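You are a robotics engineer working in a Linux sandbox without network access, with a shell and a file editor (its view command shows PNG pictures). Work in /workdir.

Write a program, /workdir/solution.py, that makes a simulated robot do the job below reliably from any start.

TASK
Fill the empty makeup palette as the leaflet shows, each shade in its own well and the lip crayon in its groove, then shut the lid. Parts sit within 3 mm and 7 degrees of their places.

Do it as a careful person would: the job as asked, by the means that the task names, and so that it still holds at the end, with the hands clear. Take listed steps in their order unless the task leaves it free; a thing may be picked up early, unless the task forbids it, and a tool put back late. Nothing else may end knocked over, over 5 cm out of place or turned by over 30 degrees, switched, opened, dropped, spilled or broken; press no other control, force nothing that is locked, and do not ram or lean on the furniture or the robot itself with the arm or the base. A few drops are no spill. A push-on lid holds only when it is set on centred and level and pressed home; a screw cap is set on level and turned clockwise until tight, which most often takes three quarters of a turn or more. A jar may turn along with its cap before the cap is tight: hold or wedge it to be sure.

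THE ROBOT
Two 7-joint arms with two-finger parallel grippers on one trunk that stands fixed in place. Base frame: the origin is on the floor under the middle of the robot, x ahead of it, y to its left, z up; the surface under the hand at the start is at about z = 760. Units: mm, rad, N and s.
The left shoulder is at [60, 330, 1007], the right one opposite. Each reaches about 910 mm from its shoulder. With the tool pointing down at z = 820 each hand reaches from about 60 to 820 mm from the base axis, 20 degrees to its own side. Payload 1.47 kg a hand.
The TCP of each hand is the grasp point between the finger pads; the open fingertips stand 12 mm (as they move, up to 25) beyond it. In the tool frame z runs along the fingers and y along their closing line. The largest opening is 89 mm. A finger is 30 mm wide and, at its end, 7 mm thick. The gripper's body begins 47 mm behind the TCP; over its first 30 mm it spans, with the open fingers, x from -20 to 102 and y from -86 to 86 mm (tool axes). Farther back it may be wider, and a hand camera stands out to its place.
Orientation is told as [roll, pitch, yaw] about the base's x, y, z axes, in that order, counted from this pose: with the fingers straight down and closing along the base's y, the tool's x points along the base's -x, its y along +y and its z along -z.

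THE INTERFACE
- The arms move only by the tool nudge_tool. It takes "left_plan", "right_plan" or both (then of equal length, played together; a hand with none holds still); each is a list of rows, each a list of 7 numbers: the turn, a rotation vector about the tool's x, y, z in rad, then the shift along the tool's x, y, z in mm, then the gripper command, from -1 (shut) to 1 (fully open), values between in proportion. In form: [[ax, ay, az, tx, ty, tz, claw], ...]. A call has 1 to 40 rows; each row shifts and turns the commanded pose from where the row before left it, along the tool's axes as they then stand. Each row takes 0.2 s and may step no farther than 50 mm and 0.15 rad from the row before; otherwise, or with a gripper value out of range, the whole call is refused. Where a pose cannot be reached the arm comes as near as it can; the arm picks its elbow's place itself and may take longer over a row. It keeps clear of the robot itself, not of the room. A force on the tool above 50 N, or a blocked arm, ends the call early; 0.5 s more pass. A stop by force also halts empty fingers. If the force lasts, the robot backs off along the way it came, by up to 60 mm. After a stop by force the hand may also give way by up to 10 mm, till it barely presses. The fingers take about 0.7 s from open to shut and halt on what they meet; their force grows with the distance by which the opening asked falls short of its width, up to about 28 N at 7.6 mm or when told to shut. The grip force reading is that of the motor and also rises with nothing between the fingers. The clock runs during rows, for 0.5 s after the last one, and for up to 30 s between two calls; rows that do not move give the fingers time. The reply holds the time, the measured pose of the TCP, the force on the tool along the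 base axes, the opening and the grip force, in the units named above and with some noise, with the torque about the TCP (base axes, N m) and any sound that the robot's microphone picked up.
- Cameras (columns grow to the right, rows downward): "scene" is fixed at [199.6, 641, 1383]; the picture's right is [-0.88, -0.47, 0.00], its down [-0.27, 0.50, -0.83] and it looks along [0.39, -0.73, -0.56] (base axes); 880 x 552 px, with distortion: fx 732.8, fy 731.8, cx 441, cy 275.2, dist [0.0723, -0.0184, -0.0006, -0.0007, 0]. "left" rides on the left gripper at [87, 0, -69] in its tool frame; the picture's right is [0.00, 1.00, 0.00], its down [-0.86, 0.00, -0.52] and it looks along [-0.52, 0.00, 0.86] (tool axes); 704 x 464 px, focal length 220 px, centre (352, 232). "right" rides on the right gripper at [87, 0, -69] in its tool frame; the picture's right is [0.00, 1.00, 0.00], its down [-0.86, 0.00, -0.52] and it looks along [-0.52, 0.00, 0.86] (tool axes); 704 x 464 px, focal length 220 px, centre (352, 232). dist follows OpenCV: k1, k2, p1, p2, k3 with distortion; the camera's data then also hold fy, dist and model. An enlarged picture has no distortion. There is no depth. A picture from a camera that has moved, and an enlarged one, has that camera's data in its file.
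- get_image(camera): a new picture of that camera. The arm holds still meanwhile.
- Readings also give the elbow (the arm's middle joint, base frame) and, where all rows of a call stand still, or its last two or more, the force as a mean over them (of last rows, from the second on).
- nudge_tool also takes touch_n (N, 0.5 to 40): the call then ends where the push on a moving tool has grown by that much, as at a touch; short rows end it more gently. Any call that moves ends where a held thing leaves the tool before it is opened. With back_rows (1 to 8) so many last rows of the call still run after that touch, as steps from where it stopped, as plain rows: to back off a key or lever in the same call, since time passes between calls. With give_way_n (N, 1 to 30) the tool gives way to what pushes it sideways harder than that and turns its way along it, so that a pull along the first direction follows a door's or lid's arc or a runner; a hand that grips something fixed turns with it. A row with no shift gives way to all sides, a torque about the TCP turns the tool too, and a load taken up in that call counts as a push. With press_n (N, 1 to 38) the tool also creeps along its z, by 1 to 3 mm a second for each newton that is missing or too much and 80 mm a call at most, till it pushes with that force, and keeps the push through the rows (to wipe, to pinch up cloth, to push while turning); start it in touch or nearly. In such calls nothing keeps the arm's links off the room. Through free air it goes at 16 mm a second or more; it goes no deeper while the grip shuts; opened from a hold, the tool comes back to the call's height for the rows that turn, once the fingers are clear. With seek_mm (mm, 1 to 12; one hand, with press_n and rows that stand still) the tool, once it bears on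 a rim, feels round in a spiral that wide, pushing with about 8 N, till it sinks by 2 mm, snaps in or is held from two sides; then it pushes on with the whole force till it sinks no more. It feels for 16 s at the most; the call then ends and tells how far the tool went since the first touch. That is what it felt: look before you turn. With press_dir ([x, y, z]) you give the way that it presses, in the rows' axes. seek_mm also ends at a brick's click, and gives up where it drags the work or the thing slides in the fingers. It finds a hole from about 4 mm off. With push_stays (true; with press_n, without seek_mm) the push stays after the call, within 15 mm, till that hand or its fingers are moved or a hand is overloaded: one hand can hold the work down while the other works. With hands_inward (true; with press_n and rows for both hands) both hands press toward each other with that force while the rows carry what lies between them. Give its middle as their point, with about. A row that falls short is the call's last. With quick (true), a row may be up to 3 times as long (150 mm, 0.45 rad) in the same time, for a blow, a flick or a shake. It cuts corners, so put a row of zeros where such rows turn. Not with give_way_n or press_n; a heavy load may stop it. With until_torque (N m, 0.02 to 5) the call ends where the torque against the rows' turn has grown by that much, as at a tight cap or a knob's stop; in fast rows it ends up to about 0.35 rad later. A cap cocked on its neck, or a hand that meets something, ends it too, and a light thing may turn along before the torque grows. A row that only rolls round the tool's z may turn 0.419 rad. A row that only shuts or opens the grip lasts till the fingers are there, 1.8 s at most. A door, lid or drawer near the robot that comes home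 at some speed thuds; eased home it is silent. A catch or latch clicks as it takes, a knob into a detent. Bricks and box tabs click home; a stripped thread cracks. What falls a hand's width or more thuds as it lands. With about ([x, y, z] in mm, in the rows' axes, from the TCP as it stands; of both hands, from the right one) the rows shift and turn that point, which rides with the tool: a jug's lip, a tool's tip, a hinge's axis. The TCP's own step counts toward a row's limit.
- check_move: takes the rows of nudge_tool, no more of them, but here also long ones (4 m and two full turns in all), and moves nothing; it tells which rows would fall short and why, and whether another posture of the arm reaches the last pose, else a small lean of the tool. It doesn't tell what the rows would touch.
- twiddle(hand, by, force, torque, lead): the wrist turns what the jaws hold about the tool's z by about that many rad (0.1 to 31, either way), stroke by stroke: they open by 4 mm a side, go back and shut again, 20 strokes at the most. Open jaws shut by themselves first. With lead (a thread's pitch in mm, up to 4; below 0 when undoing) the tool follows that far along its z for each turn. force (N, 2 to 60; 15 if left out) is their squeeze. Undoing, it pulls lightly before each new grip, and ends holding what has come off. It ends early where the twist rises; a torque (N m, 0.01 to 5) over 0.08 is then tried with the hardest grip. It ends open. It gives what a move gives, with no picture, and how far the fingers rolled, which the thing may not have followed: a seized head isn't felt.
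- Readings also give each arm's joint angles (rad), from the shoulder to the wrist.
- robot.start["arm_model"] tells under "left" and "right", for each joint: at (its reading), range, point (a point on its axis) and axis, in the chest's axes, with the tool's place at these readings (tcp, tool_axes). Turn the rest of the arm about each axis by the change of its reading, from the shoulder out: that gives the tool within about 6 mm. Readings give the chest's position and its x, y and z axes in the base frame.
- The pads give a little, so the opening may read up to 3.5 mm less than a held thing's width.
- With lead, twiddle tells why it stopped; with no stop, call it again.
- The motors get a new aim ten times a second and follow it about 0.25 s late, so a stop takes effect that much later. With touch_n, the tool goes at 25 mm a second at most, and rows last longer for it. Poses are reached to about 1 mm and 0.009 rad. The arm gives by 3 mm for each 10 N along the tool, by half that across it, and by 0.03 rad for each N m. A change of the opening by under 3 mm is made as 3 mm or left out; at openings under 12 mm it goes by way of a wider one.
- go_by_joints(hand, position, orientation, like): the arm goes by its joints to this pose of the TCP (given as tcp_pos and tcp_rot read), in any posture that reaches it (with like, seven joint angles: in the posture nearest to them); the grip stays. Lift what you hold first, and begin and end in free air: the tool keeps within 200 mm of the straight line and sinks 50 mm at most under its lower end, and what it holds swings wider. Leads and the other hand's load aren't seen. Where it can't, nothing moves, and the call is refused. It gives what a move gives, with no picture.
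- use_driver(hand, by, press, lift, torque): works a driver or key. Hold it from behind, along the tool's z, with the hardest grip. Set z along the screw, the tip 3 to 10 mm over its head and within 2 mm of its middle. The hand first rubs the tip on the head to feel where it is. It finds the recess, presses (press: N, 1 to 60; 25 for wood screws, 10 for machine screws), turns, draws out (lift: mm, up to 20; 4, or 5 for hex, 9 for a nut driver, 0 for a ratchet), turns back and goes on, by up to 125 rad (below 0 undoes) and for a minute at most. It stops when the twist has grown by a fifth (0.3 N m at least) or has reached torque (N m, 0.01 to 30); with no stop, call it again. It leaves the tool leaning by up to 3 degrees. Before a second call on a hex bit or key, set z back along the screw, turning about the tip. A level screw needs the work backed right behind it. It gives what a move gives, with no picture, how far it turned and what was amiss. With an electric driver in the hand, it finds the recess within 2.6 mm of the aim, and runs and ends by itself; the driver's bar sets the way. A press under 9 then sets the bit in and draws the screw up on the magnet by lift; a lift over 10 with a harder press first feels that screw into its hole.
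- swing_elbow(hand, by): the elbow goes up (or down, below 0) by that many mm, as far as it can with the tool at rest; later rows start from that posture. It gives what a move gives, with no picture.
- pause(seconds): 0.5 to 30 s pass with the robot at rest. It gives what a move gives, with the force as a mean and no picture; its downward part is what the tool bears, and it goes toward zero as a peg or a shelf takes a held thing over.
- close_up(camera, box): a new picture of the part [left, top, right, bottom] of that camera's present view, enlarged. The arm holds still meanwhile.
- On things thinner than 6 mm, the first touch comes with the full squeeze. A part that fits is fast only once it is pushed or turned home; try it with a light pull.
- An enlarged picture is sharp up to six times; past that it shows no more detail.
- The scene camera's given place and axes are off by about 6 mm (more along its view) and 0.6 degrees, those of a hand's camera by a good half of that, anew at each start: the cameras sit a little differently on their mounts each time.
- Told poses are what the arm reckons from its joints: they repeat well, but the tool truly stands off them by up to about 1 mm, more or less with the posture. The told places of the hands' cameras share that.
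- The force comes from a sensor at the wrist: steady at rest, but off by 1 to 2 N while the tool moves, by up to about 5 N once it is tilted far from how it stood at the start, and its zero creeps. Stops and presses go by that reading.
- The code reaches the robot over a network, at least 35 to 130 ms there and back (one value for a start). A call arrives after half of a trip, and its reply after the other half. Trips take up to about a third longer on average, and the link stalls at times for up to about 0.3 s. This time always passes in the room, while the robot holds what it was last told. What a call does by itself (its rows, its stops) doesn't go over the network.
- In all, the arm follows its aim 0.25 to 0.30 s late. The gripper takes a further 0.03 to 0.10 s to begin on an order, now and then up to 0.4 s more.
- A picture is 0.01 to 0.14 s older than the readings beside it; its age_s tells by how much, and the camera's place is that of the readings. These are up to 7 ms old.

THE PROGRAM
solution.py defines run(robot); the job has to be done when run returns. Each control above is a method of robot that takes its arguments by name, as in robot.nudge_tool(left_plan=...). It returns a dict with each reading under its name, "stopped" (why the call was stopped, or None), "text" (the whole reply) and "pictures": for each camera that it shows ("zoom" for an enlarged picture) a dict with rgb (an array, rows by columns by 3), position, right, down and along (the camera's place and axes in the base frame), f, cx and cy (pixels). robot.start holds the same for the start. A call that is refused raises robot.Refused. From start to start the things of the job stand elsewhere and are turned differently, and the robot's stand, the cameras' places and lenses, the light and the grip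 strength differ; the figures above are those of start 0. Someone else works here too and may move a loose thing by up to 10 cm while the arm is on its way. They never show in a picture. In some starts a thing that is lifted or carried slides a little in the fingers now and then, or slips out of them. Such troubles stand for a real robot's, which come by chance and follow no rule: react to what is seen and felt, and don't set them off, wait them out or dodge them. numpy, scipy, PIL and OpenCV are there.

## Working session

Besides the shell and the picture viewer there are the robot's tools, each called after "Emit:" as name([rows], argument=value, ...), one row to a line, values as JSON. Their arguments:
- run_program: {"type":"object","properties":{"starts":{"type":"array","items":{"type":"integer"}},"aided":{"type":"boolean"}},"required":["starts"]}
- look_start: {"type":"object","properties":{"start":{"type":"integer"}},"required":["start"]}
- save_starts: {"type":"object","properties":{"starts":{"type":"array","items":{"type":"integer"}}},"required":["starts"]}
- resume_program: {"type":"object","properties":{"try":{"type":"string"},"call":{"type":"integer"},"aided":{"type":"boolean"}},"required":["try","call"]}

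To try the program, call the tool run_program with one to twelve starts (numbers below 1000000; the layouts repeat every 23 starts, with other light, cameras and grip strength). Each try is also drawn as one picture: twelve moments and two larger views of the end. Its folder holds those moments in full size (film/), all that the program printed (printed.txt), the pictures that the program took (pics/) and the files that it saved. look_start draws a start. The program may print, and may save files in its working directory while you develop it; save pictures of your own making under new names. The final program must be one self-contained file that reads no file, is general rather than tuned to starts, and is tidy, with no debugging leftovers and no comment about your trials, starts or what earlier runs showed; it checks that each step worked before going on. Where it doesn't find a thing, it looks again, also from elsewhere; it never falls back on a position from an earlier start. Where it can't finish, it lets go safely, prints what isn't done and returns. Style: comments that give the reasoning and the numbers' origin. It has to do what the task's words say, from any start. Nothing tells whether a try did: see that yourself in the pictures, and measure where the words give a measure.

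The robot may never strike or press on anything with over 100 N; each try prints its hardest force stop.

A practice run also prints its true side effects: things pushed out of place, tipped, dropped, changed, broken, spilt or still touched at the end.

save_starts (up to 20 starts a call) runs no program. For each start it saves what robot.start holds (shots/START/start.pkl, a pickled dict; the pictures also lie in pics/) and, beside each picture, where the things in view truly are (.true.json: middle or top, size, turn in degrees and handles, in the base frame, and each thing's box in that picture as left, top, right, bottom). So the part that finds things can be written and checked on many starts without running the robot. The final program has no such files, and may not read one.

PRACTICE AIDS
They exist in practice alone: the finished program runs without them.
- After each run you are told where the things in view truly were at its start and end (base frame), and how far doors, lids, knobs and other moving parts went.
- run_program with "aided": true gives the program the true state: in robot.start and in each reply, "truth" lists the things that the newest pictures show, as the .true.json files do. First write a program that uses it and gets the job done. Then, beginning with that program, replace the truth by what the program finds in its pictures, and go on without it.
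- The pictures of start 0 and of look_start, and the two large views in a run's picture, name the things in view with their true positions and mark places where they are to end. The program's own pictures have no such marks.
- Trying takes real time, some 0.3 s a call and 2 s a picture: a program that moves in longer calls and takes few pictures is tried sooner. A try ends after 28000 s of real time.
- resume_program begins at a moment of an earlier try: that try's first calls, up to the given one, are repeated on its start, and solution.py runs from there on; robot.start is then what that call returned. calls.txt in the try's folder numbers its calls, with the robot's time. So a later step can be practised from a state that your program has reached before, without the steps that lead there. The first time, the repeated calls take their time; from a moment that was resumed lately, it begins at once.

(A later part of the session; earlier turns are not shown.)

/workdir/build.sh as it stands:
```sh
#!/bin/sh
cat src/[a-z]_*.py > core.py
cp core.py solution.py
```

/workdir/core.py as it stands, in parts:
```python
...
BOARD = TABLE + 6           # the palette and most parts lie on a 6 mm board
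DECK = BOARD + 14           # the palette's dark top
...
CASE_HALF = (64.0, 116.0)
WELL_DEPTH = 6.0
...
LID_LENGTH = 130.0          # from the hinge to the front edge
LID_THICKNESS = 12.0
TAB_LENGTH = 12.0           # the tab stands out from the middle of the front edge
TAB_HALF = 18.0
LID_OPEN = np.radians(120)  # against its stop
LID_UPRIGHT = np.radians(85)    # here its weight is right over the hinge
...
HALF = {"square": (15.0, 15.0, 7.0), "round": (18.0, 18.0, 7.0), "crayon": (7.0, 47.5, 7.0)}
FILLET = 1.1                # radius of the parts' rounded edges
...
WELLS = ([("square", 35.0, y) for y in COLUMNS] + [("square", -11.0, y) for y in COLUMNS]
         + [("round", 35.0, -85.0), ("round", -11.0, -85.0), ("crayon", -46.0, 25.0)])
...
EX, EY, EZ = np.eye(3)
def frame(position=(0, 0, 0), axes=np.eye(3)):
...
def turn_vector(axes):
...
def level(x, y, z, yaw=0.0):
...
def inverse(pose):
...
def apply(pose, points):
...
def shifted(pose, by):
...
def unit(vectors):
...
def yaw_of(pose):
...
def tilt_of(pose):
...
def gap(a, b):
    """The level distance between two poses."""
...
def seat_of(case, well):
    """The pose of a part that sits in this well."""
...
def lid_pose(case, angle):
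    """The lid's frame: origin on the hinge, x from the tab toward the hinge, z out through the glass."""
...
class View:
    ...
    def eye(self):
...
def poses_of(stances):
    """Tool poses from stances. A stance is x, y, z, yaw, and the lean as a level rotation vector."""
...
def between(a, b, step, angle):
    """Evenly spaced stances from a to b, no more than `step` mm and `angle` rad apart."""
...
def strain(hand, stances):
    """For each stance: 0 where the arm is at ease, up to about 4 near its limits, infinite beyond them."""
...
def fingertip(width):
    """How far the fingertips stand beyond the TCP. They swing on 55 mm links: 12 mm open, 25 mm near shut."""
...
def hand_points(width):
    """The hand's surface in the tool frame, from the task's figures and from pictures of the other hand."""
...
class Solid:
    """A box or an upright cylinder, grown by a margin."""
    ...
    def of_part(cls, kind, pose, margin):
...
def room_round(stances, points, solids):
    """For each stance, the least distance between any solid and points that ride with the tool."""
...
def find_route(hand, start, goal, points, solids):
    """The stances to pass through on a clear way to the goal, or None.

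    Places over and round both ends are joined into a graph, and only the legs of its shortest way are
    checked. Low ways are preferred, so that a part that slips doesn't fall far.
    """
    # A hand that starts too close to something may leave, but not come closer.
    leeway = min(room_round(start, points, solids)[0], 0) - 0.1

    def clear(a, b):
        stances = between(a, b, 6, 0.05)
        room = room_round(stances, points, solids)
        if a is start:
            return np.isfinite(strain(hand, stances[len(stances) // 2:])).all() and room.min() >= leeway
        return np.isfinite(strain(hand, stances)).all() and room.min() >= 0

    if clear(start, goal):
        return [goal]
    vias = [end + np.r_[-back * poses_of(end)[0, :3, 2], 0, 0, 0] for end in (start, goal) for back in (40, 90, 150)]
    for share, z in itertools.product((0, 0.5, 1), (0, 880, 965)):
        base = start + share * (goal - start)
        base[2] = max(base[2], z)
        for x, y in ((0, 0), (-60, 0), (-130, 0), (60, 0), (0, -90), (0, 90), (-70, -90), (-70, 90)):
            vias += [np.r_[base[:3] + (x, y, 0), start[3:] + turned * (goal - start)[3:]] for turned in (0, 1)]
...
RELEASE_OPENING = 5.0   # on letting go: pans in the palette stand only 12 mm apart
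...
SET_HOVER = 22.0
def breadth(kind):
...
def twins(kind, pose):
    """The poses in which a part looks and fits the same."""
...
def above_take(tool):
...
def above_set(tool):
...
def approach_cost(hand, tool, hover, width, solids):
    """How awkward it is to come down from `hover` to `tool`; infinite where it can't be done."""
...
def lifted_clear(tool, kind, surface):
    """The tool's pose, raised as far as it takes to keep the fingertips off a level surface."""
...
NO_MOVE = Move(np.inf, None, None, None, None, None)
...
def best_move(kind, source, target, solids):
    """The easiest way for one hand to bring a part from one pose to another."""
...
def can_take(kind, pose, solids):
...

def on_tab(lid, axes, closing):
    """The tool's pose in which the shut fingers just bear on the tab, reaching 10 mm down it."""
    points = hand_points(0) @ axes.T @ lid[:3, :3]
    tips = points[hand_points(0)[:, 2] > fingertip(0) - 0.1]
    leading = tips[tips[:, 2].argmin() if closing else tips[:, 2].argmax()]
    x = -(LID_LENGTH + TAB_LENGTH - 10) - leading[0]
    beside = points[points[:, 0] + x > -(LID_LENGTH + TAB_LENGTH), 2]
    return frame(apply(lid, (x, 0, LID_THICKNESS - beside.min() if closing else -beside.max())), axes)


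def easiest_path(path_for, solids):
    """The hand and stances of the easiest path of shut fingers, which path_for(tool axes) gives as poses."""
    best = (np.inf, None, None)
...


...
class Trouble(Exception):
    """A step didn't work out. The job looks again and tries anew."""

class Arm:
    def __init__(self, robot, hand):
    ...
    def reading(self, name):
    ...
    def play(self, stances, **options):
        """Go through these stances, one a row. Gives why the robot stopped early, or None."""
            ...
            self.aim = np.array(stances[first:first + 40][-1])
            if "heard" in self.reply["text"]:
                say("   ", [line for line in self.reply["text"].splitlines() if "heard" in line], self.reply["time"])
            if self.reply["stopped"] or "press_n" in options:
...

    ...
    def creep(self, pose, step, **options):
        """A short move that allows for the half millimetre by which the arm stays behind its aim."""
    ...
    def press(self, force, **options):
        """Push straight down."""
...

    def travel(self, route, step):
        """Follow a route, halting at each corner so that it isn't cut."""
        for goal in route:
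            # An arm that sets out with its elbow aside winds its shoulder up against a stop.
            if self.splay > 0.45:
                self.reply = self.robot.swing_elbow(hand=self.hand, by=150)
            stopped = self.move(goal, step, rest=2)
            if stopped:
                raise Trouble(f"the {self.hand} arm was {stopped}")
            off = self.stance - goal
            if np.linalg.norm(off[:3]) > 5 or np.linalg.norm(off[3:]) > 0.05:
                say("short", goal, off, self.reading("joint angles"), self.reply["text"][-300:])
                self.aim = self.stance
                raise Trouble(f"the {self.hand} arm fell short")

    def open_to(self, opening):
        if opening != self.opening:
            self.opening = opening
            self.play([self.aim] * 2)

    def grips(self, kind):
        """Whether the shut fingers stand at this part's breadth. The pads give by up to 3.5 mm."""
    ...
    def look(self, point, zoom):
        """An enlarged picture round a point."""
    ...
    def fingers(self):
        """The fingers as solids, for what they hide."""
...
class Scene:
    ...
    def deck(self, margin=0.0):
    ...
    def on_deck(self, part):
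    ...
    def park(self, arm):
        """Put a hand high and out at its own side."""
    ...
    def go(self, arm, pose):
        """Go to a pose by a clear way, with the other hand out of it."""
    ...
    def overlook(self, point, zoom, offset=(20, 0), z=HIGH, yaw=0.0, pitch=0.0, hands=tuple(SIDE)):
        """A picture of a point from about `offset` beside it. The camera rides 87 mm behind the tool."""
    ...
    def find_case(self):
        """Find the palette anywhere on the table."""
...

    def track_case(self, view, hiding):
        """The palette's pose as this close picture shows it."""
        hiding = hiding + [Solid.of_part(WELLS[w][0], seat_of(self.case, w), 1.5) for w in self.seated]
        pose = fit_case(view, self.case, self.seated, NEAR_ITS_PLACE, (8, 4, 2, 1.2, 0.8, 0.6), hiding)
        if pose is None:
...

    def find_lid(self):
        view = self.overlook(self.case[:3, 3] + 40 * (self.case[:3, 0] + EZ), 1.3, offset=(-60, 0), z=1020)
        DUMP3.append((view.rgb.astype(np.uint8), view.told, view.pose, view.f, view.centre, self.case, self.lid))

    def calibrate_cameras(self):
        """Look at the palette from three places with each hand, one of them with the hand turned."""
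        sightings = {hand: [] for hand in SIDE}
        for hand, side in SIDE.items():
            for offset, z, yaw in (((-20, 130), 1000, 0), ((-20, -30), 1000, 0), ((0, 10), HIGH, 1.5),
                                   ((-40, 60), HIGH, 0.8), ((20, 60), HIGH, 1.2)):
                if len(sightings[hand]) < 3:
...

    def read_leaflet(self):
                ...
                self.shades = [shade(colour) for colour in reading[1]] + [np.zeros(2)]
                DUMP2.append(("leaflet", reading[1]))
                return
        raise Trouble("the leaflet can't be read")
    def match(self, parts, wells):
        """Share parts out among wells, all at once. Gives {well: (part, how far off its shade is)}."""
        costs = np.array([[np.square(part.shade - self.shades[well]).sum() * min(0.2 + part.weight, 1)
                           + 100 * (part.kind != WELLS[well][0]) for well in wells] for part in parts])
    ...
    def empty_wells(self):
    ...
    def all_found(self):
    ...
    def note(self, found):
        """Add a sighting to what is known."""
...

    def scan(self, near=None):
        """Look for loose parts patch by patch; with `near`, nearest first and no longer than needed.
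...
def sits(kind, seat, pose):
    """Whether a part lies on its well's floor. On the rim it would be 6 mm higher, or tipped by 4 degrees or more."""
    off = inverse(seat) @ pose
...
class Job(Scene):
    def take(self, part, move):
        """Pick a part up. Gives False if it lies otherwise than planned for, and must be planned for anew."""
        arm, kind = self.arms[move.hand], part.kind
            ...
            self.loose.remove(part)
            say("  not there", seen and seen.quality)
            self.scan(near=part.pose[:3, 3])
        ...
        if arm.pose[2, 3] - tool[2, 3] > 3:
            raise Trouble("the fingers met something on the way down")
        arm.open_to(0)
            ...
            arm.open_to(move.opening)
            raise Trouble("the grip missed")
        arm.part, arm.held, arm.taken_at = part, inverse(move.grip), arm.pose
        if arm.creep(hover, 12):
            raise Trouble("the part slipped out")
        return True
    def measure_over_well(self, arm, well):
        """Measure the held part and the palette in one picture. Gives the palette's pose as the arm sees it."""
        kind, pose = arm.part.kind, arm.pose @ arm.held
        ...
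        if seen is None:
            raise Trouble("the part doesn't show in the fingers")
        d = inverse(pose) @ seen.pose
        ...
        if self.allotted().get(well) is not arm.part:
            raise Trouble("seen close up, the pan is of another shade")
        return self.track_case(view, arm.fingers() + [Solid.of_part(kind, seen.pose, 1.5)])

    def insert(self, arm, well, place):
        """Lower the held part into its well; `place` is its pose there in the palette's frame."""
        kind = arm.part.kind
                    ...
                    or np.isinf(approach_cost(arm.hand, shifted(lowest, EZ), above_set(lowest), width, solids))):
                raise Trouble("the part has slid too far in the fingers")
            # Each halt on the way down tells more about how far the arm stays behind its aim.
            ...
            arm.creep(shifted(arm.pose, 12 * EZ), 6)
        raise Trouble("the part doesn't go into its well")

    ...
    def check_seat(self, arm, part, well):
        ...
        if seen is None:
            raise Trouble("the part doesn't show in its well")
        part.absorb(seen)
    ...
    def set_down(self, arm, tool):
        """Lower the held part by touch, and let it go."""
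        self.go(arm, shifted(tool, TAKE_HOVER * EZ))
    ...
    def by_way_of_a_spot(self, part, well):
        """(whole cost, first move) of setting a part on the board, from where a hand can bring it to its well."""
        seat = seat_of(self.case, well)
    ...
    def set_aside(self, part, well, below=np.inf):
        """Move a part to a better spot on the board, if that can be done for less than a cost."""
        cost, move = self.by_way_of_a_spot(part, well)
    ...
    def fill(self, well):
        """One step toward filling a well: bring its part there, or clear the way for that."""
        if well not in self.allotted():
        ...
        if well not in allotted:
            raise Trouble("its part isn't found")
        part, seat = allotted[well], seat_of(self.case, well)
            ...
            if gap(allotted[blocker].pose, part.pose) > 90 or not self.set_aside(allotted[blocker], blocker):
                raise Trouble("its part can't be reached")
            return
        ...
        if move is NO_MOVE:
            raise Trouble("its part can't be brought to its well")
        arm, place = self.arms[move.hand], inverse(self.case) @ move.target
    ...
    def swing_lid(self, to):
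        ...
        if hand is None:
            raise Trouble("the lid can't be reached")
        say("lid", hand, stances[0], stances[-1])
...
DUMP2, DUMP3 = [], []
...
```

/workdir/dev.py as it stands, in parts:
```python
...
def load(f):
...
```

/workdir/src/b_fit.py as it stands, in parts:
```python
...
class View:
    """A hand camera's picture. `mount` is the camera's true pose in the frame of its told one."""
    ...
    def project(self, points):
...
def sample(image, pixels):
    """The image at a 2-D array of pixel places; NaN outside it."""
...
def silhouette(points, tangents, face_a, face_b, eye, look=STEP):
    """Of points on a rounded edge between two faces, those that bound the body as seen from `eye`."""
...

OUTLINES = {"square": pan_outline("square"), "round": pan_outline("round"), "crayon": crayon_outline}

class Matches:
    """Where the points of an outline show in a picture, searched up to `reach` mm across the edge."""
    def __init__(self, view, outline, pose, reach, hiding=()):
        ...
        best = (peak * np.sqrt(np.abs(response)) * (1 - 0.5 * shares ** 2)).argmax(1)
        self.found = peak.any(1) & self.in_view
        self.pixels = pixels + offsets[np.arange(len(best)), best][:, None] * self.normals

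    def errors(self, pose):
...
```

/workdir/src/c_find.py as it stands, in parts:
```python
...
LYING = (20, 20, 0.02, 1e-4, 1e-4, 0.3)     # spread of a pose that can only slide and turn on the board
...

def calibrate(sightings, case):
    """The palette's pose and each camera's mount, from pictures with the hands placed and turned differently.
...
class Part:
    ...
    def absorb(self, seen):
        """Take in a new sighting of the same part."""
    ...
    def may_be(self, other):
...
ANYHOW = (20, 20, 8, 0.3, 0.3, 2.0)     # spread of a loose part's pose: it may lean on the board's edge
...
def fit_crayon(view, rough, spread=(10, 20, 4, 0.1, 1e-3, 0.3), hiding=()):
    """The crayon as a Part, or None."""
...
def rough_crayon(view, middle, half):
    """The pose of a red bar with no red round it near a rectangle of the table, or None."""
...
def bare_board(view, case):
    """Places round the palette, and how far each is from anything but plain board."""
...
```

View /workdir/v/a.png

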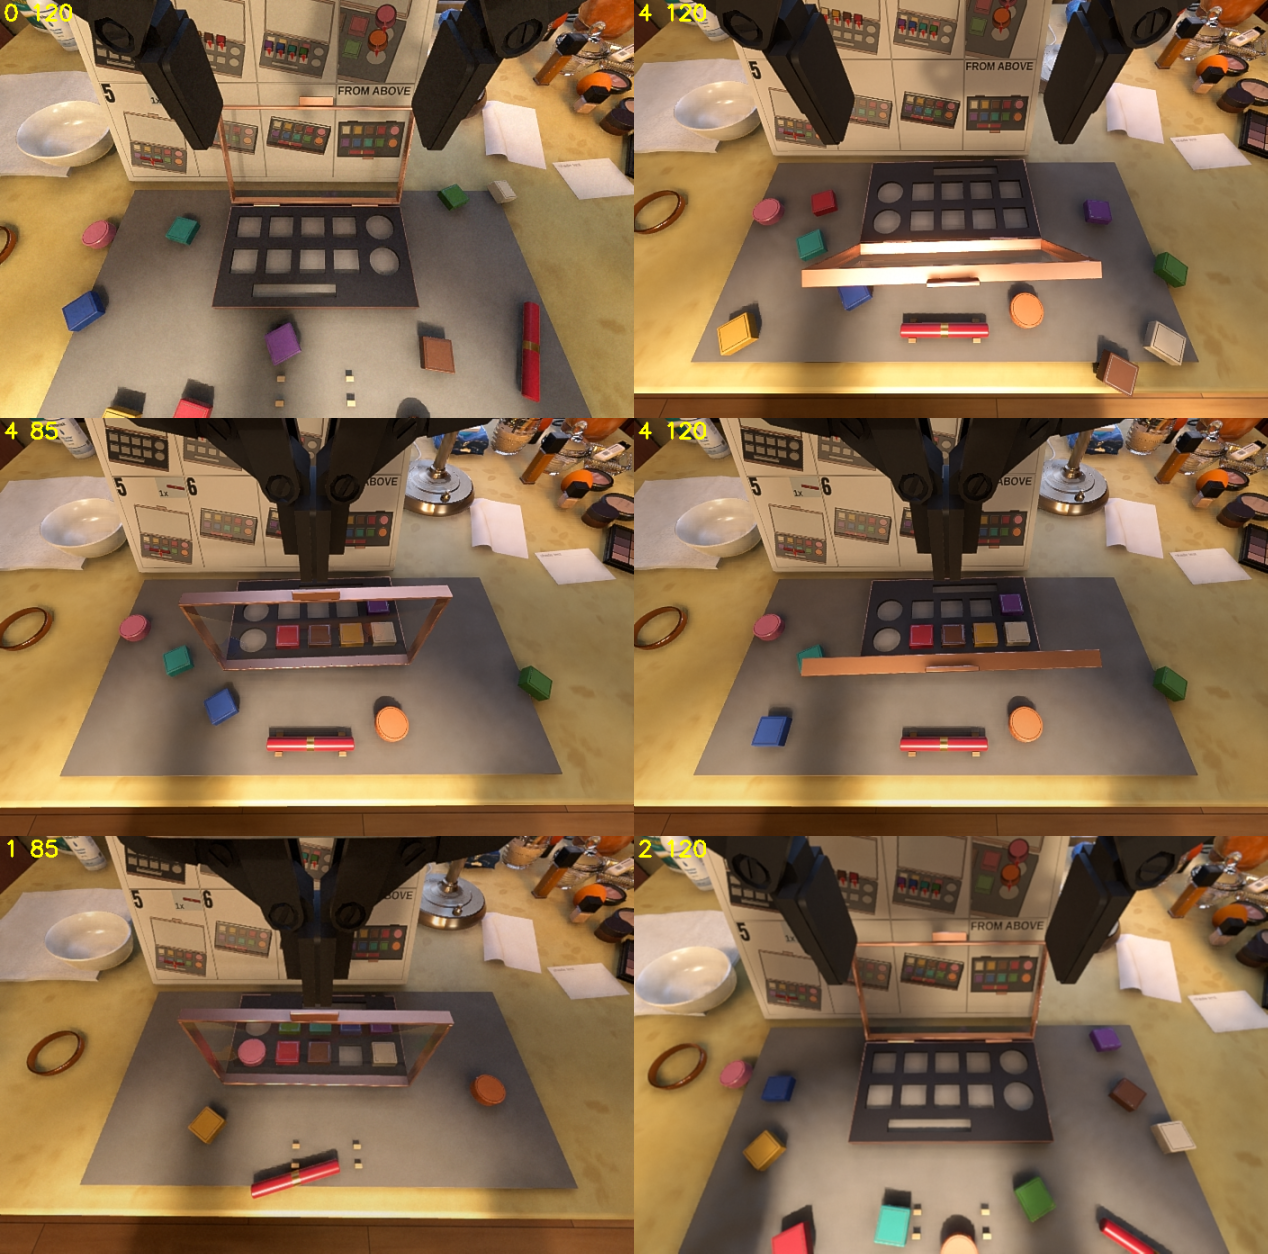

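```bash
cd /workdir; python3 - <<'E'
def sub(f,a,b,n=1):
    s=open(f).read(); assert s.count(a)>=1,(f,a); open(f,'w').write(s.replace(a,b,n))
f='src/b_fit.py'
sub(f,'''        self.found = peak.any(1) & self.in_view
''','''        self.found = peak.any(1) & self.in_view
        self.strength = response[np.arange(len(best)), best] * self.found
''')
sub(f,'''OUTLINES = {''','''def lid_outline(eye):
    """The lid's front rail and the front halves of its side rails."""
    reach = CASE_HALF[1] - RAIL / 2
    rails = [(np.linspace((RAIL / 2 - LID_LENGTH, side * 25, 0), (RAIL / 2 - LID_LENGTH, side * 110, 0), 16), EX)
             for side in (-1, 1)]
    rails += [(np.linspace((-120, side * reach, 0), (-60, side * reach, 0), 10), EY) for side in (-1, 1)]
    groups = []
    for (line, across), a, b in itertools.product(rails, (-1, 1), (-1, 1)):
        faces = np.tile(a * across, (len(line), 1)), np.tile(b * EZ, (len(line), 1))
        edge = line + LID_THICKNESS / 2 * EZ + (RAIL / 2 - FILLET) * faces[0] + (LID_THICKNESS / 2 - FILLET) * faces[1]
        groups.append(silhouette(edge, np.cross(*faces), *faces, eye))
    return groups


OUTLINES = {''')
sub('src/a_head.py','''TAB_LENGTH =''','''RAIL = 3.0                  # width of the frame round the lid's glass
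TAB_LENGTH =''')
sub('src/c_find.py','''def calibrate(sightings''','''def lid_angle(view, case):
    """The angle at which the lid's frame lies on the most edges, or None where none stands out."""
    angles = np.radians(np.arange(0, 124, 0.5))
    scores = np.array([np.minimum(Matches(view, lid_outline, lid_pose(case, angle), 1.0).strength, 0.3).mean() / 0.3
                       for angle in angles])
    DUMP2.append(scores)
    return angles[scores.argmax()] if scores.max() > 0.5 else None


def calibrate(sightings''')
E
./build.sh; cat > t_lid.py <<'E'
from dev import *
from core import *
import core,time
for r in range(6):
    d=pickle.load(open(f'runs/019_start{r}/dump.pkl','rb'))
    for rgb,told,pose,f,c,case,lid in d['lids']:
        v=View(dict(right=told[:3,0],down=told[:3,1],along=told[:3,2],position=told[:3,3],f=f,cx=c[0]+.5,cy=c[1]+.5,rgb=rgb),inverse(told)@pose)
        t=time.time(); a=lid_angle(v,case); s=core.DUMP2[-1]; k=s.argmax(); o=s.copy(); o[max(k-8,0):k+9]=0
        print(r,round(np.degrees(lid)),k/2,round(s.max(),2),'next',o.argmax()/2,round(o.max(),2),round(time.time()-t,1))
E
python3 t_lid.py
```

```text
0 120 122.0 0.94 next 116.5 0.77 0.7
1 120 2.5 0.86 next 120.5 0.85 0.7
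1 85 84.5 0.92 next 7.0 0.76 0.7
1 120 0.0 0.91 next 120.5 0.87 0.7
2 120 121.5 0.89 next 116.5 0.6 0.8
3 120 122.0 0.86 next 117.5 0.69 0.7
4 120 1.0 0.9 next 120.0 0.86 0.7
4 85 84.0 0.93 next 4.0 0.79 0.6
4 120 4.0 0.82 next 110.0 0.82 0.6
4 85 84.0 0.95 next 0.0 0.59 0.6
4 120 120.5 0.86 next 0.5 0.73 0.6
5 120 122.0 0.92 next 117.5 0.8 0.6
```

```bash
cd /workdir; python3 - <<'E'
def sub(f,a,b,n=1):
    s=open(f).read(); assert s.count(a)>=1,(f,a); open(f,'w').write(s.replace(a,b,n))
f='src/b_fit.py'
sub(f,'''        self.strength = response[np.arange(len(best)), best] * self.found
''','')
s=open(f).read(); a=s.index('def lid_outline'); b=s.index('OUTLINES = {'); open(f,'w').write(s[:a]+s[b:])
f='src/c_find.py'
s=open(f).read(); a=s.index('def lid_angle'); b=s.index('def calibrate(sightings')
open(f,'w').write(s[:a]+'''def lid_angle(view, case):
    """The angle at which the lid's frame best shows as bars that differ from both their sides, or None."""
    front, side = RAIL - LID_LENGTH, CASE_HALF[1] - RAIL
    rails = [(np.linspace((front, 25 * s, 0), (front, 110 * s, 0), 16), -EX) for s in (-1, 1)]
    rails += [(np.linspace((-120, side * s, 0), (-60, side * s, 0), 10), s * EY) for s in (-1, 1)]
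    sections = np.vstack([line[:, None] + [w * RAIL * out + h * LID_THICKNESS * EZ for w in (0, 1) for h in (0, 1)]
                          for line, out in rails])
    along = np.vstack([np.tile(np.cross(EZ, out), (len(line), 1)) for line, out in rails])

    def score(angle):
        lid = lid_pose(case, angle)
        corners = view.project(apply(lid, sections))
        middle = corners.mean(1)
        normal = unit(view.project(apply(lid, sections.mean(1) + along)) - middle)[:, ::-1] * (1, -1)
        half = np.abs(((corners - middle[:, None]) * normal[:, None]).sum(-1)).max(1, keepdims=True)
        offsets = np.hstack([-half - 2, -np.maximum(half - 1.5, 0), np.maximum(half - 1.5, 0), half + 2])
        colours = sample(view.log, middle[:, None] + offsets[..., None] * normal[:, None])
        steps = np.linalg.norm(colours[:, (0, 3)] - colours[:, (1, 2)], axis=-1).min(1)
        copper = (colours[:, 1:3, 0] - colours[:, 1:3, 1]).mean(1) > 0.1
        return (np.minimum(np.nan_to_num(steps) / 0.3, 1) * (0.5 + 0.5 * copper)).mean()

    angles = np.radians(np.arange(0, 124, 0.25))
    scores = np.array([score(angle) for angle in angles])
    DUMP2.append(scores)
    return angles[scores.argmax()] if scores.max() > 0.5 else None


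'''+s[b:])
E
./build.sh; sed -i 's/o\[max(k-8,0):k+9\]=0/o[max(k-24,0):k+25]=0/; s/k\/2,/k\/4,/; s/argmax()\/2/argmax()\/4/' t_lid.py; python3 t_lid.py; for L in 128 129; do sed -i "s/^LID_LENGTH = [0-9.]*/LID_LENGTH = $L/" core.py; echo $L; python3 t_lid.py | cut -d' ' -f3,4 | tr '\n' '|'; done
```

```text
0 120 122.25 0.73 next 65.0 0.41 0.1
1 120 120.0 0.7 next 2.75 0.7 0.1
1 85 84.5 0.84 next 7.25 0.71 0.1
1 120 120.0 0.69 next 7.5 0.69 0.1
2 120 122.75 0.74 next 116.5 0.4 0.1
3 120 121.25 0.68 next 60.5 0.53 0.1
4 120 119.75 0.72 next 1.5 0.71 0.1
4 85 84.25 0.92 next 4.0 0.62 0.1
4 120 110.25 0.88 next 2.25 0.67 0.1
4 85 84.75 0.91 next 77.75 0.4 0.1
4 120 120.0 0.65 next 110.25 0.39 0.1
5 120 122.5 0.66 next 66.5 0.45 0.1
128
123.75 0.68|4.0 0.71|84.0 0.79|120.25 0.69|123.25 0.58|122.25 0.58|2.75 0.72|83.75 0.86|110.25 0.88|84.0 0.88|120.25 0.63|123.0 0.59|129
122.25 0.65|120.0 0.78|84.25 0.82|7.75 0.69|121.75 0.64|122.25 0.67|119.75 0.76|84.0 0.89|110.25 0.88|84.25 0.9|120.0 0.67|123.0 0.7|
```

```bash
cd /workdir; python3 - <<'E'
def sub(f,a,b,n=1):
    s=open(f).read(); assert s.count(a)>=1,(f,a); open(f,'w').write(s.replace(a,b,n))
def span(f,a,b,new):
    s=open(f).read(); i=s.index(a); j=s.index(b,i) if b else len(s); open(f,'w').write(s[:i]+new+s[j:])
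f='src/c_find.py'
sub(f,'''"""The angle at which the lid's frame best shows as bars that differ from both their sides, or None."""''',
'''"""The angle at which the open lid's frame best shows as bars that differ from both their sides, or None."""''')
sub(f,'''    angles = np.radians(np.arange(0, 124, 0.25))
    scores = np.array([score(angle) for angle in angles])
    DUMP2.append(scores)
    return angles[scores.argmax()] if scores.max() > 0.5 else None
''','''    best, angle = max((score(angle), angle) for angle in np.radians(np.arange(55, 124, 0.25)))  # lower down it falls
    say("  lid seen", np.degrees(angle), best)
    return min(angle, LID_OPEN) if best > 0.55 else None
''')

f='src/e_plan.py'
sub(f,'''    # A hand that starts too close to something may leave, but not come closer.
    leeway = min(room_round(start, points, solids)[0], 0) - 0.1

    def clear(a, b):
        stances = between(a, b, 6, 0.05)
        room = room_round(stances, points, solids)
        if a is start:
            return np.isfinite(strain(hand, stances[len(stances) // 2:])).all() and room.min() >= leeway
        return np.isfinite(strain(hand, stances)).all() and room.min() >= 0
''','''    # Either end may lie within the solids' margins. Near that end the way may do so too, but no deeper.
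    leeway = np.minimum(room_round([start, goal], points, solids), 0) - 0.1

    def clear(a, b):
        stances = between(a, b, 6, 0.05)
        near = np.linalg.norm(stances[:, None, :3] - [start[:3], goal[:3]], axis=-1) < 40
        in_reach = np.isfinite(strain(hand, stances[len(stances) // 2:] if a is start else stances)).all()
        return in_reach and (room_round(stances, points, solids) >= (near * leeway).min(1)).all()
''')
span(f,'def on_tab','def easiest_path','''def on_lid(lid, axes, closing):
    """The tool's pose in which the shut fingers just bear on the lid, reaching 7 mm down its front edge."""
    points = hand_points(0) @ axes.T @ lid[:3, :3]
    tips = points[hand_points(0)[:, 2] > fingertip(0) - 0.1]
    leading = tips[tips[:, 2].argmin() if closing else tips[:, 2].argmax()]
    x = 7 - LID_LENGTH - leading[0]
    beside = points[points[:, 0] + x > -(LID_LENGTH + TAB_LENGTH * closing), 2]     # the tab is flush with the glass
    return frame(apply(lid, (x, 0, LID_THICKNESS - beside.min() if closing else -beside.max())), axes)


''')

f='src/f_arm.py'
sub(f,'''            if "heard" in self.reply["text"]:
''','''            if self.reply["stopped"] and "touch_n" not in options:
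                say("    stop:", self.reply["stopped"][:110])
            if "heard" in self.reply["text"]:
''')
span(f,'    def travel','    def open_to','''    def travel(self, route, step):
        """Follow a route, halting at each corner so that it isn't cut."""
        for goal in route:
            # An arm that sets out with its elbow aside winds its shoulder up against a stop.
            if self.splay > 0.45:
                self.reply = self.robot.swing_elbow(hand=self.hand, by=150)
            stopped = self.move(goal, step, rest=2)
            for _ in range(2):      # after a long move the elbow may still be settling
                if not stopped and np.linalg.norm((self.stance - goal)[:3]) > 2:
                    stopped = self.play([goal] * 3)
            if stopped:
                raise Trouble(f"the {self.hand} arm was {stopped}")
            off = self.stance - goal
            if np.linalg.norm(off[:3]) > 6 or np.linalg.norm(off[3:]) > 0.05:
                say("short", goal, off, self.reading("joint angles"))
                self.aim = self.stance
                raise Trouble(f"the {self.hand} arm fell short")

''')

f='src/g_scene.py'
span(f,'    def find_lid','    def calibrate_cameras','''    def find_lid(self):
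        """Measure how far the lid stands open. From a little to one side its frame isn't seen edge-on."""
        for offset in ((-20, -90), (-20, 90), (-90, -30), (50, 30)):
            angle = lid_angle(self.overlook(apply(self.case, (80, 0, 70)), 1.5, offset, z=1030), self.case)
            if angle is not None:
                self.lid = angle
                return
        raise Trouble("the lid isn't seen to stand open")

''')
sub(f,'''                DUMP2.append(("leaflet", reading[1]))
''','')
sub(f,'''.sum() * min(0.2 + part.weight, 1)''','''.sum() * (0.25 if part.burnt else 1)''')
span(f,'    def scan(self','ZZZ' and None,'''    def look_at(self, part):
        """Look at a part from above. Gives whether it still lies about there."""
        for offset in ((20, 0), (-30, 40), (70, -40)):
            view = self.overlook(part.pose[:3, 3], 3.3, offset)
            seen = fit_part(view, part.kind, part.pose, hiding=[self.deck()])
            if seen is not None and seen.may_be(part):
                part.absorb(seen)
                return True
        return False

    def scan(self, near=None):
        """Look for loose parts patch by patch; with `near`, nearest first and no longer than needed.

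        A pan's silver line shows from about 3 pixels a mm on, which makes a patch 110 by 170 mm.
        Each round covers more ground, from other places.
        """
        rounds = (((-168, -56, 56), (-252, -84, 84, 252), (20, 0)),
                  ((-220, -110, 0, 110), (-336, -168, 0, 168, 336), (-30, 40)),
                  ((-168, -56, 56, 168), (-420, -252, -84, 84, 252, 420), (70, -40)))
        for xs, ys, offset in rounds:
            patches = [self.case[:2, 3] + (x, y) for i, y in enumerate(ys) for x in xs[::(-1) ** i]]
            if near is not None:
                patches.sort(key=lambda patch: np.linalg.norm((patch - near[:2]) / (110, 170)))
            for patch in patches:
                view = self.overlook((*patch, BOARD + 10), 3.3, offset)
                found = search_pans(view, patch, (66, 95))
                if all(part.kind != "crayon" for part in (*self.loose, *self.seated.values())):
                    rough = rough_crayon(view, patch, (66, 95))
                    if rough is not None:
                        found.append(fit_crayon(self.overlook(rough[:3, 3], 3.3, offset), rough))
                for part in filter(None, found):
                    self.note(part)
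                if near is not None and self.all_found():
                    return
            say("  round done", {w: round(float(o), 2) for w, (_, o) in sorted(self.match(self.loose, self.empty_wells()).items())}, len(self.loose))
            if self.all_found():
                return
            near = self.case[:3, 3] if near is None else near
''')
E
cat > src/h_job.py <<'E'


# ---------------------------------------------------------------------------------------------
# The job
# ---------------------------------------------------------------------------------------------

IN_FINGERS = (1.0, 10, 5, 0.3, 0.02, 0.02)      # a held part can only slide and turn between the pads
EASY = 6.0      # a move that costs more is compared with going by way of a spot on the board


def sits(kind, seat, pose):
    """Whether a part lies on its well's floor. On the rim it would be 6 mm higher, or tipped by 4 degrees or more."""
    off = inverse(seat) @ pose
    tipped = abs(off[2, 1]) * 2.5 if kind == "crayon" else tilt_of(off)
    return np.linalg.norm(off[:2, 3]) < 2.5 and off[2, 3] < 2.5 and tipped < 0.09


class Job(Scene):
    def __init__(self, robot):
        super().__init__(robot)
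        self.upset = False      # whether the last step went wrong
        self.handled = None     # the part that the last step was about
        self.why = None         # what last went wrong

    def miss(self, part, near):
        """Forget where a part was, and search for it."""
        self.loose.remove(part)
        self.scan(near[:3, 3])

    def take(self, part, move):
        """Pick a part up. Gives False if it lies otherwise than planned for, and must be planned for anew."""
        arm, kind = self.arms[move.hand], part.kind
        self.handled, part.pose = part, move.source
        arm.opening = move.opening
        self.go(arm, above_take(move.source @ move.grip))
        view = arm.look(part.pose[:3, 3], 1.8 if kind == "crayon" else 3.5)
        seen = fit_part(view, kind, part.pose, hiding=[self.deck(), *arm.fingers()])
        if seen is not None and seen.may_be(part):
            part.absorb(seen)
        elif self.look_at(part):    # the lid may hide it from the hand that is about to take it
            say("  hidden")
            self.go(arm, above_take(move.source @ move.grip))
        else:
            say("  not there")
            self.miss(part, part.pose)
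            return False
        change = inverse(move.source) @ part.pose
        say("  take", move.hand, part.pose[:3, 3], "change", change[:3, 3], np.degrees(turn_vector(change[:3, :3])), seen and seen.quality)
        tool = part.pose @ move.grip
        hover = above_take(tool)
        if (np.linalg.norm(change[:3, 3]) > 8
                or np.isinf(approach_cost(arm.hand, tool, hover, arm.opening, self.solids(without=[part], margin=0.3)))):
            return False

        arm.creep(shifted(tool, 0.35 * (hover - tool)[:3, 3]), 10)
        arm.creep(tool, 3, touch_n=5)
        if arm.pose[2, 3] - tool[2, 3] > 3:
            raise Trouble("the fingers met something on the way down")
        arm.open_to(0)
        if not arm.grips(kind):
            say("  width", arm.width)
            arm.open_to(move.opening)
            raise Trouble("the grip missed")
        arm.part, arm.held, arm.taken_at = part, inverse(move.grip), arm.pose
        if arm.creep(hover, 12):
            raise Trouble("the part slipped out")
        return True

    def measure_over_well(self, arm, well):
        """Measure the held part and the palette in one picture. Gives the palette's pose as the arm sees it."""
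        kind, pose = arm.part.kind, arm.pose @ arm.held
        view = arm.look((pose[:3, 3] + seat_of(self.case, well)[:3, 3]) / 2, 1.9 if kind == "crayon" else 2.4)
        seen = fit_part(view, kind, pose, IN_FINGERS)
        if seen is None:
            raise Trouble("the part doesn't show in the fingers")
        d = inverse(pose) @ seen.pose
        say("  held", d[:3, 3], np.degrees(turn_vector(d[:3, :3])), seen.quality)
        arm.part.absorb(seen)
        arm.held = inverse(arm.pose) @ seen.pose
        if self.allotted().get(well) is not arm.part:
            raise Trouble("seen close up, the pan is of another shade")
        return self.track_case(view, arm.fingers() + [Solid.of_part(kind, seen.pose, 1.5)])

    def insert(self, arm, well, place):
        """Lower the held part into its well; `place` is its pose there in the palette's frame."""
        kind = arm.part.kind
        # The crayon would hide its groove from the camera, so it waits a little to the front of it.
        aside = -16 * self.case[:3, 0] if kind == "crayon" else np.zeros(3)
        for _ in range(3):
            self.go(arm, shifted(above_set(self.case @ place @ inverse(arm.held)), aside))
            seat = self.measure_over_well(arm, well) @ place
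            tool = seat @ inverse(arm.held)
            lowest = lifted_clear(tool, kind, seat[2, 3] + WELL_DEPTH - HALF[kind][2])
            width = breadth(kind) + RELEASE_OPENING
            solids = self.solids(without=[arm.part], margin=0.3)
            if (lowest[2, 3] - tool[2, 3] > WELL_DEPTH - 1.5
                    or np.isinf(approach_cost(arm.hand, shifted(lowest, EZ), above_set(lowest), width, solids))):
                raise Trouble("the part has slid too far in the fingers")
            # Each halt on the way down tells more about how far the arm stays behind its aim.
            for height, step in ((10, 8), (5, 3), (1.5, 2)):
                if arm.creep(shifted(tool, (WELL_DEPTH + height) * EZ), step):
                    raise Trouble("the part slipped out")
            shift = np.zeros(3)
            for k in range(5):
                f0, m0 = np.array(arm.reading("force")), np.array(arm.reading("moment"))
                e0 = (arm.pose - tool)[:3, 3] - shift
                stopped = arm.creep(shifted(lowest, shift), 1.2, touch_n=3)
                say("   in", e0[:2], (arm.pose - lowest)[:3, 3], "drop", (lowest - tool)[2, 3], arm.reading("force"), bool(stopped))
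                if arm.pose[2, 3] - lowest[2, 3] < 2 or not arm.grips(kind):
                    return
                arm.press(4)
                f, m = arm.reading("force") - f0, arm.reading("moment") - m0
                centre = (arm.pose @ arm.held)[:3, 3] - arm.pose[:3, 3]
                m = 1000 * m - np.cross(centre - 7 * EZ, f)
                at = np.array([-m[1], m[0], 0]) / max(f[2], 1)
                view = arm.look((arm.pose @ arm.held)[:3, 3], 2.4)
                seen = fit_part(view, kind, arm.pose @ arm.held, IN_FINGERS)
                d = inverse(arm.pose @ arm.held) @ seen.pose if seen else np.eye(4)
                say("   rim", (arm.pose - lowest)[:3, 3], "f", f, "at", at[:2], "in part", (at @ (arm.pose @ arm.held)[:3, :3])[:2],
                    "slid", d[:3, 3], np.degrees(turn_vector(d[:3, :3])))
                if arm.pose[2, 3] - lowest[2, 3] < 2:
                    return
                shift = shift - 0.8 * unit(at)
                arm.creep(shifted(tool, shift + (WELL_DEPTH + 1.5) * EZ), 2)
            arm.creep(shifted(arm.pose, 12 * EZ), 6)
        raise Trouble("the part doesn't go into its well")

    def let_go(self, arm):
        """Let go of the held part, rise, and look how it lies. Gives that picture."""
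        part = arm.part
        part.pose = arm.pose @ arm.held
        arm.open_to(breadth(part.kind) + RELEASE_OPENING)
        arm.part = None
        arm.creep(shifted(arm.pose, SET_HOVER * EZ), 10)
        return arm.look(part.pose[:3, 3], 1.9 if part.kind == "crayon" else 2.4)

    def check_seat(self, view, hiding, part, well):
        """Count a part as seated if this picture shows it so. Gives False if the picture doesn't tell."""
        filled = {*self.seated, well}
        case = self.track_case(view, hiding, filled)
        seat = seat_of(case, well)
        seat = min(twins(part.kind, seat), key=lambda twin: np.abs(twin - part.pose).sum())
        seen = fit_part(view, part.kind, seat, hiding=[self.deck(), *hiding])
        if seen is None:
            raise Trouble("the part doesn't show in its well")
        part.absorb(seen)
        off = inverse(seat) @ seen.pose
        say("  seat", off[:3, 3], np.degrees(tilt_of(off)), seen.quality)
        if sits(part.kind, seat, seen.pose):
            self.seated[well] = part
            self.loose.remove(part)

    def set_down(self, arm, tool):
        """Lower the held part by touch, and let it go."""
        part = arm.part
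        self.go(arm, above_set(tool))
        for force in (4, 7):    # the force reading may jump as the arm sets off
            if arm.grips(part.kind) and arm.pose[2, 3] - tool[2, 3] > 3:
                arm.creep(shifted(tool, -EZ), 2.5, touch_n=force)
        say("  down", (arm.pose - tool)[:3, 3], arm.reading("force"))
        seen = fit_part(self.let_go(arm), part.kind, part.pose, hiding=[self.deck(), *arm.fingers()])
        if seen is None:
            raise Trouble("the part doesn't show where it was set down")
        part.absorb(seen)

    def by_way_of_a_spot(self, part, well):
        """(whole cost, first move) of setting a part on the board, from where a hand can bring it to its well."""
        seat = seat_of(self.case, well)
        view = self.overlook(self.case[:3, 3] - (80, 0, 14), 1.15, offset=(-20, 0), z=1000)
        points, room = bare_board(view, self.case)
        now = self.solids(without=[part])
        then = self.solids(without=[part, *filter(self.on_deck, self.loose)], lid=LID_OPEN)
        spots = []
        for row, column in np.argwhere(room[::5, ::5] > (13 if part.kind == "crayon" else 24)) * 5:
            for yaw in (0, np.pi / 4, np.pi / 2, -np.pi / 4) if part.kind == "crayon" else (0,):
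                pose = level(*points[row, column, :2], BOARD + 7, yaw)
                line = apply(pose, np.outer(np.linspace(-1, 1, 7) * (HALF[part.kind][1] - HALF[part.kind][0]), EY))
                cells = np.clip(((line - points[0, 0])[:, :2] / 2).round().astype(int), 0, np.subtract(room.shape, 1))
                if room[tuple(cells.T)].min() > 13:
                    way = gap(pose, part.pose) + gap(pose, seat)
                    spots.append((way / 100 + (pose[0, 3] - self.case[0, 3] + abs(pose[1, 3]) / 2) / 50
                                  - min(room[row, column], 35) / 5, pose))
        best, tried = (np.inf, NO_MOVE), []
        for _, pose in sorted(spots, key=lambda spot: spot[0]):
            if best[0] < 3 or len(tried) >= (10 if np.isfinite(best[0]) else 40):
                break
            if any(gap(pose, other) < 25 and abs(yaw_of(pose) - yaw_of(other)) < 0.1 for other in tried):
                continue
            tried.append(pose)
            second = best_move(part.kind, pose, seat, then)
            if second.cost < best[0]:
                first = best_move(part.kind, part.pose, pose, now)
                if first.cost + second.cost < best[0]:
                    best = (first.cost + second.cost, first)
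        return best

    def set_aside(self, part, well, below=np.inf):
        """Move a part to a better spot on the board, if that can be done for less than a cost."""
        cost, move = self.by_way_of_a_spot(part, well)
        say("  by spot", cost, move.hand, None if move.target is None else move.target[:3, 3])
        if cost < below and self.take(part, move):
            self.set_down(self.arms[move.hand], move.target @ move.grip)
        return cost < below

    def fill(self, well):
        """One step toward filling a well: bring its part there, or clear the way for that."""
        allotted = self.allotted()
        if well not in allotted:
            self.scan(near=self.case[:3, 3])
            if well not in self.allotted():
                raise Missing("its part isn't found")
            return
        part, seat = allotted[well], seat_of(self.case, well)
        self.handled = part
        say("well", well, part.pose[:3, 3], part.shade - self.shades[well], part.burnt, self.arms["left"].reply["time"], self.arms["right"].reply["time"])
        if np.linalg.norm(part.pose[:3, 3] - seat[:3, 3]) < 4:
            self.check_seat(self.overlook(seat[:3, 3], 2.8), [], part, well)
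            if well in self.seated:
                return
        others = {w: other for w, other in allotted.items() if w != well}
        for w, other in others.items():
            if self.on_deck(other) and self.set_aside(other, w):
                return
        if not can_take(part.kind, part.pose, self.solids(without=[part], lid=LID_OPEN)):
            if can_take(part.kind, part.pose, self.solids(without=[part], lid=LID_UPRIGHT)):
                self.swing_lid(LID_UPRIGHT)     # it lies under the open lid
                blocker = well
            else:
                blocker = min(others, key=lambda w: gap(others[w].pose, part.pose), default=well)
            if gap(allotted[blocker].pose, part.pose) > 90 or not self.set_aside(allotted[blocker], blocker):
                raise Trouble("its part can't be reached")
            return
        self.swing_lid(LID_OPEN)
        move = best_move(part.kind, part.pose, seat, self.solids(without=[part]))
        say("  direct", move.cost, move.hand, move.opening)
        if move.cost > EASY and self.set_aside(part, well, below=move.cost - 2):
            return
        if move is NO_MOVE:
            raise Trouble("its part can't be brought to its well")
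        arm, place = self.arms[move.hand], inverse(self.case) @ move.target
        if self.take(part, move):
            self.insert(arm, well, place)
            self.check_seat(self.let_go(arm), arm.fingers(), part, well)

    def inspect(self):
        """Look at every filled well once more: a later part or a slip may have upset it."""
        parts = dict(self.seated)
        for well, part in parts.items():
            self.loose.append(self.seated.pop(well))
            self.handled = part
            self.check_seat(self.overlook(seat_of(self.case, well)[:3, 3], 2.8), [], part, well)
        for well, (part, _) in self.match(list(parts.values()), list(parts)).items():
            if part is not parts[well] and well in self.seated:
                say("  wrong shade in", well)
                self.loose.append(self.seated.pop(well))

    def push_lid(self, to):
        """Push the lid with shut fingers along its arc."""
        closing = to < self.lid
        run_up = 0.12 if closing else -0.12     # 15 mm short of the lid
        angles = np.linspace(self.lid + run_up, to, int(abs(self.lid + run_up - to) / 0.04) + 2)
        hand, stances = easiest_path(lambda axes: [on_lid(lid_pose(self.case, a), axes, closing) for a in angles],
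                                     self.solids(without=["lid"]))
        if hand is None:
            raise Trouble("the lid can't be reached")
        say("lid", hand, stances[0], stances[-1])
        arm = self.arms[hand]
        arm.open_to(0)
        self.go(arm, poses_of(stances[0])[0])
        stopped = arm.play(stances[1:], touch_n=6)
        say("  swung", stopped, arm.reading("force"))
        self.lid = to
        arm.move(arm.aim + np.r_[(stances[-4] - stances[-1])[:3], 0, 0, 0], 10)

    def swing_lid(self, to):
        if abs(to - self.lid) > 0.1:
            self.push_lid(to)
            self.find_lid()
            if abs(to - self.lid) > 0.1:
                raise Trouble("the lid didn't follow the fingers")

    def shut_lid(self):
        """Ease the lid over, and press on its front edge until the catch takes."""
        for arm in self.arms.values():
            arm.clicked = False
        if self.lid > 0.5:
            self.push_lid(0.3)
        spot = apply(self.case, (-CASE_HALF[0] + 8, 0, LID_THICKNESS))

        def lowest_point(axes):
            points = hand_points(0) @ axes.T
            return points[points[:, 2] < points[:, 2].min() + 0.5].mean(0)

        hand, stances = easiest_path(lambda axes: [frame(spot + z * EZ - lowest_point(axes), axes) for z in (50, -3)],
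                                     self.solids(without=["lid"]))
        if hand is None:
            raise Trouble("the lid can't be reached")
        arm = self.arms[hand]
        arm.open_to(0)
        self.go(arm, poses_of(stances[0])[0])
        arm.move(stances[1], 4, touch_n=4)
        say("  touch", arm.pose[2, 3] - stances[1][2] - 3, arm.reading("force"), arm.clicked)
        for force in (6, 12, 20, 29, 38):
            if not any(arm.clicked for arm in self.arms.values()):
                arm.press(force)
                say("  press", force, arm.pose[2, 3] - stances[1][2] - 3, arm.reading("force"), arm.clicked)
        arm.move(stances[1] + (0, 0, 18, 0, 0, 0), 6)
        arm.move(stances[1], 1.5, touch_n=2)
        say("  touch", arm.pose[2, 3] - stances[1][2] - 3, arm.reading("force"), arm.clicked)
        arm.move(stances[0], 15)
        self.lid = 0

    def empty_hands(self):
        """Put back what a hand still holds, and bring the hands up."""
        for arm in self.arms.values():
            if arm.part is not None and arm.grips(arm.part.kind):
                self.set_down(arm, arm.taken_at)
            elif arm.part is not None:
                arm.part.pose, arm.part = arm.pose @ arm.held, None
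                arm.part_lost = True
            if arm.pose[2, 3] < DECK + 30:
                arm.creep(shifted(arm.pose, SET_HOVER * EZ), 10)

    def recover(self):
        """After a step went wrong, look again at all that it may have changed."""
        self.empty_hands()
        if self.case is not None:
            self.find_case()
        if self.shades is not None and self.lid > 0.5:
            self.find_lid()
        part = self.handled
        if part in self.loose:
            part.pose = level(*part.pose[:2, 3], min(part.pose[2, 3], DECK + 7), yaw_of(part.pose))
            if not self.look_at(part):
                self.miss(part, part.pose)
        self.upset = False

    def persist(self, step, done=lambda: True, tries=4):
        """Repeat a step until it is done. Gives whether it is."""
        for _ in range(tries):
            try:
                if self.upset:
                    self.recover()
                step()
                if done():
                    return True
            except (Trouble, self.robot.Refused) as trouble:
                say("TROUBLE", trouble)
                self.upset, self.why = True, trouble
                if isinstance(trouble, Missing):
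                    break
        return False

    def run(self):
        """Do the job. Gives what is left undone, or None."""
        for step in (self.find_case, self.calibrate_cameras, self.read_leaflet, self.find_lid, self.scan):
            if not self.persist(step):
                return "the palette isn't filled and its lid isn't shut"
        say("case", self.case[:3, 3], np.degrees(yaw_of(self.case)), [a.mount[:3, 3] for a in self.arms.values()])
        for _ in range(2):
            for well in self.empty_wells():
                self.persist(lambda: well in self.seated or self.fill(well), lambda: well in self.seated, tries=8)
            if self.persist(self.inspect) and not self.empty_wells():
                return None if self.persist(self.shut_lid) else "the lid isn't shut"
        return f"wells {self.empty_wells()} aren't filled, and the lid is left open"

    def withdraw(self):
        self.empty_hands()
        for arm in self.arms.values():
            self.park(arm)


def run(robot):
    job = Job(robot)
    undone = job.run()
    if undone:
        print(f"Not done: {undone} (the last trouble: {job.why}).")
    job.upset = False
    if not job.persist(job.withdraw):
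        print("Not done: the hands aren't withdrawn.")
E
cat > src/z_dev.py <<'E'


# ---- development only ----
LOG = []
_look, _fit_part, _fit_case, _search_pans, _run, _lid_angle = Arm.look, fit_part, fit_case, search_pans, run, lid_angle
_count = [0]


def say(*items):
    print(*(np.round(item, 2) if isinstance(item, (float, np.ndarray, np.floating)) else item for item in items))


def _dev_look(self, point, zoom):
    close_up, got = self.robot.close_up, {}

    class Spy:
        def close_up(_, **k):
            got.update(close_up(**k))
            return got
    robot, self.robot = self.robot, Spy()
    try:
        view = _look(self, point, zoom)
    finally:
        self.robot = robot
    view.info = dict(index=_count[0], hand=self.hand, mount=self.mount, tcp=self.pose, width=self.width, truth=got.get("truth"), time=got["time"])
    _count[0] += 1
    return view


def _plain(solids):
    return [(s.pose, s.half, s.margin, s.cylinder) for s in solids]


def _caller():
    import sys
    return sys._getframe(2).f_code.co_name + "/" + sys._getframe(3).f_code.co_name


def fit_part(view, kind, rough, spread=ANYHOW, hiding=()):
    r = _fit_part(view, kind, rough, spread, hiding)
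    LOG.append(dict(what="part", by=_caller(), view=getattr(view, "info", None), kind=kind, rough=rough, spread=spread, hiding=_plain(hiding),
                    result=r and (r.pose, r.quality, r.colours[0])))
    return r


def fit_case(view, rough, filled=(), spread=LYING, reaches=(10, 7, 4, 2, 1.2, 0.8), hiding=()):
    r = _fit_case(view, rough, filled, spread, reaches, hiding)
    LOG.append(dict(what="case", by=_caller(), view=getattr(view, "info", None), rough=rough, filled=list(filled), spread=spread, reaches=reaches,
                    hiding=_plain(hiding), result=r))
    return r


def search_pans(view, middle, half):
    r = _search_pans(view, middle, half)
    LOG.append(dict(what="search", by=_caller(), view=view.info, middle=middle, half=half, result=[(p.kind, p.pose, p.quality, p.colours[0]) for p in r]))
    return r


def lid_angle(view, case):
    r = _lid_angle(view, case)
    LOG.append(dict(what="lid", by=_caller(), view=view.info, case=case, result=r))
    return r


def run(robot):
    import pickle
    np.set_printoptions(suppress=True, precision=2, linewidth=200)
    Arm.look = _dev_look
    try:
        _run(robot)
    finally:
        pickle.dump(LOG, open("dump.pkl", "wb"))
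        print("\n".join(["."] * 3))
E
python3 - <<'E'
def sub(f,a,b,n=1):
    s=open(f).read(); assert s.count(a)>=1,(f,a); open(f,'w').write(s.replace(a,b,n))
sub('/workdir/src/f_arm.py','''class Arm:''','''class Missing(Trouble):
    """A part wasn't found in a search of the whole table, so trying again at once is of no use."""


class Arm:''')
sub('/workdir/src/g_scene.py','''    def track_case(self, view, hiding):
        """The palette's pose as this close picture shows it."""
        hiding = hiding + [Solid.of_part(WELLS[w][0], seat_of(self.case, w), 1.5) for w in self.seated]
        pose = fit_case(view, self.case, self.seated, NEAR''','''    def track_case(self, view, hiding, filled):
        """The palette's pose as this close picture shows it."""
        hiding = hiding + [Solid.of_part(WELLS[w][0], seat_of(self.case, w), 1.5) for w in filled]
        pose = fit_case(view, self.case, filled, NEAR''')
sub('/workdir/src/h_job.py','[Solid.of_part(kind, seen.pose, 1.5)])','[Solid.of_part(kind, seen.pose, 1.5)], self.seated)')
sub('/workdir/src/h_job.py','''                arm.part_lost = True
''','')
E
./build.sh; python3 -m pyflakes core.py 2>&1 | head; python3 -c "import core"
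```

```text
python3.13: No module named pyflakes
```

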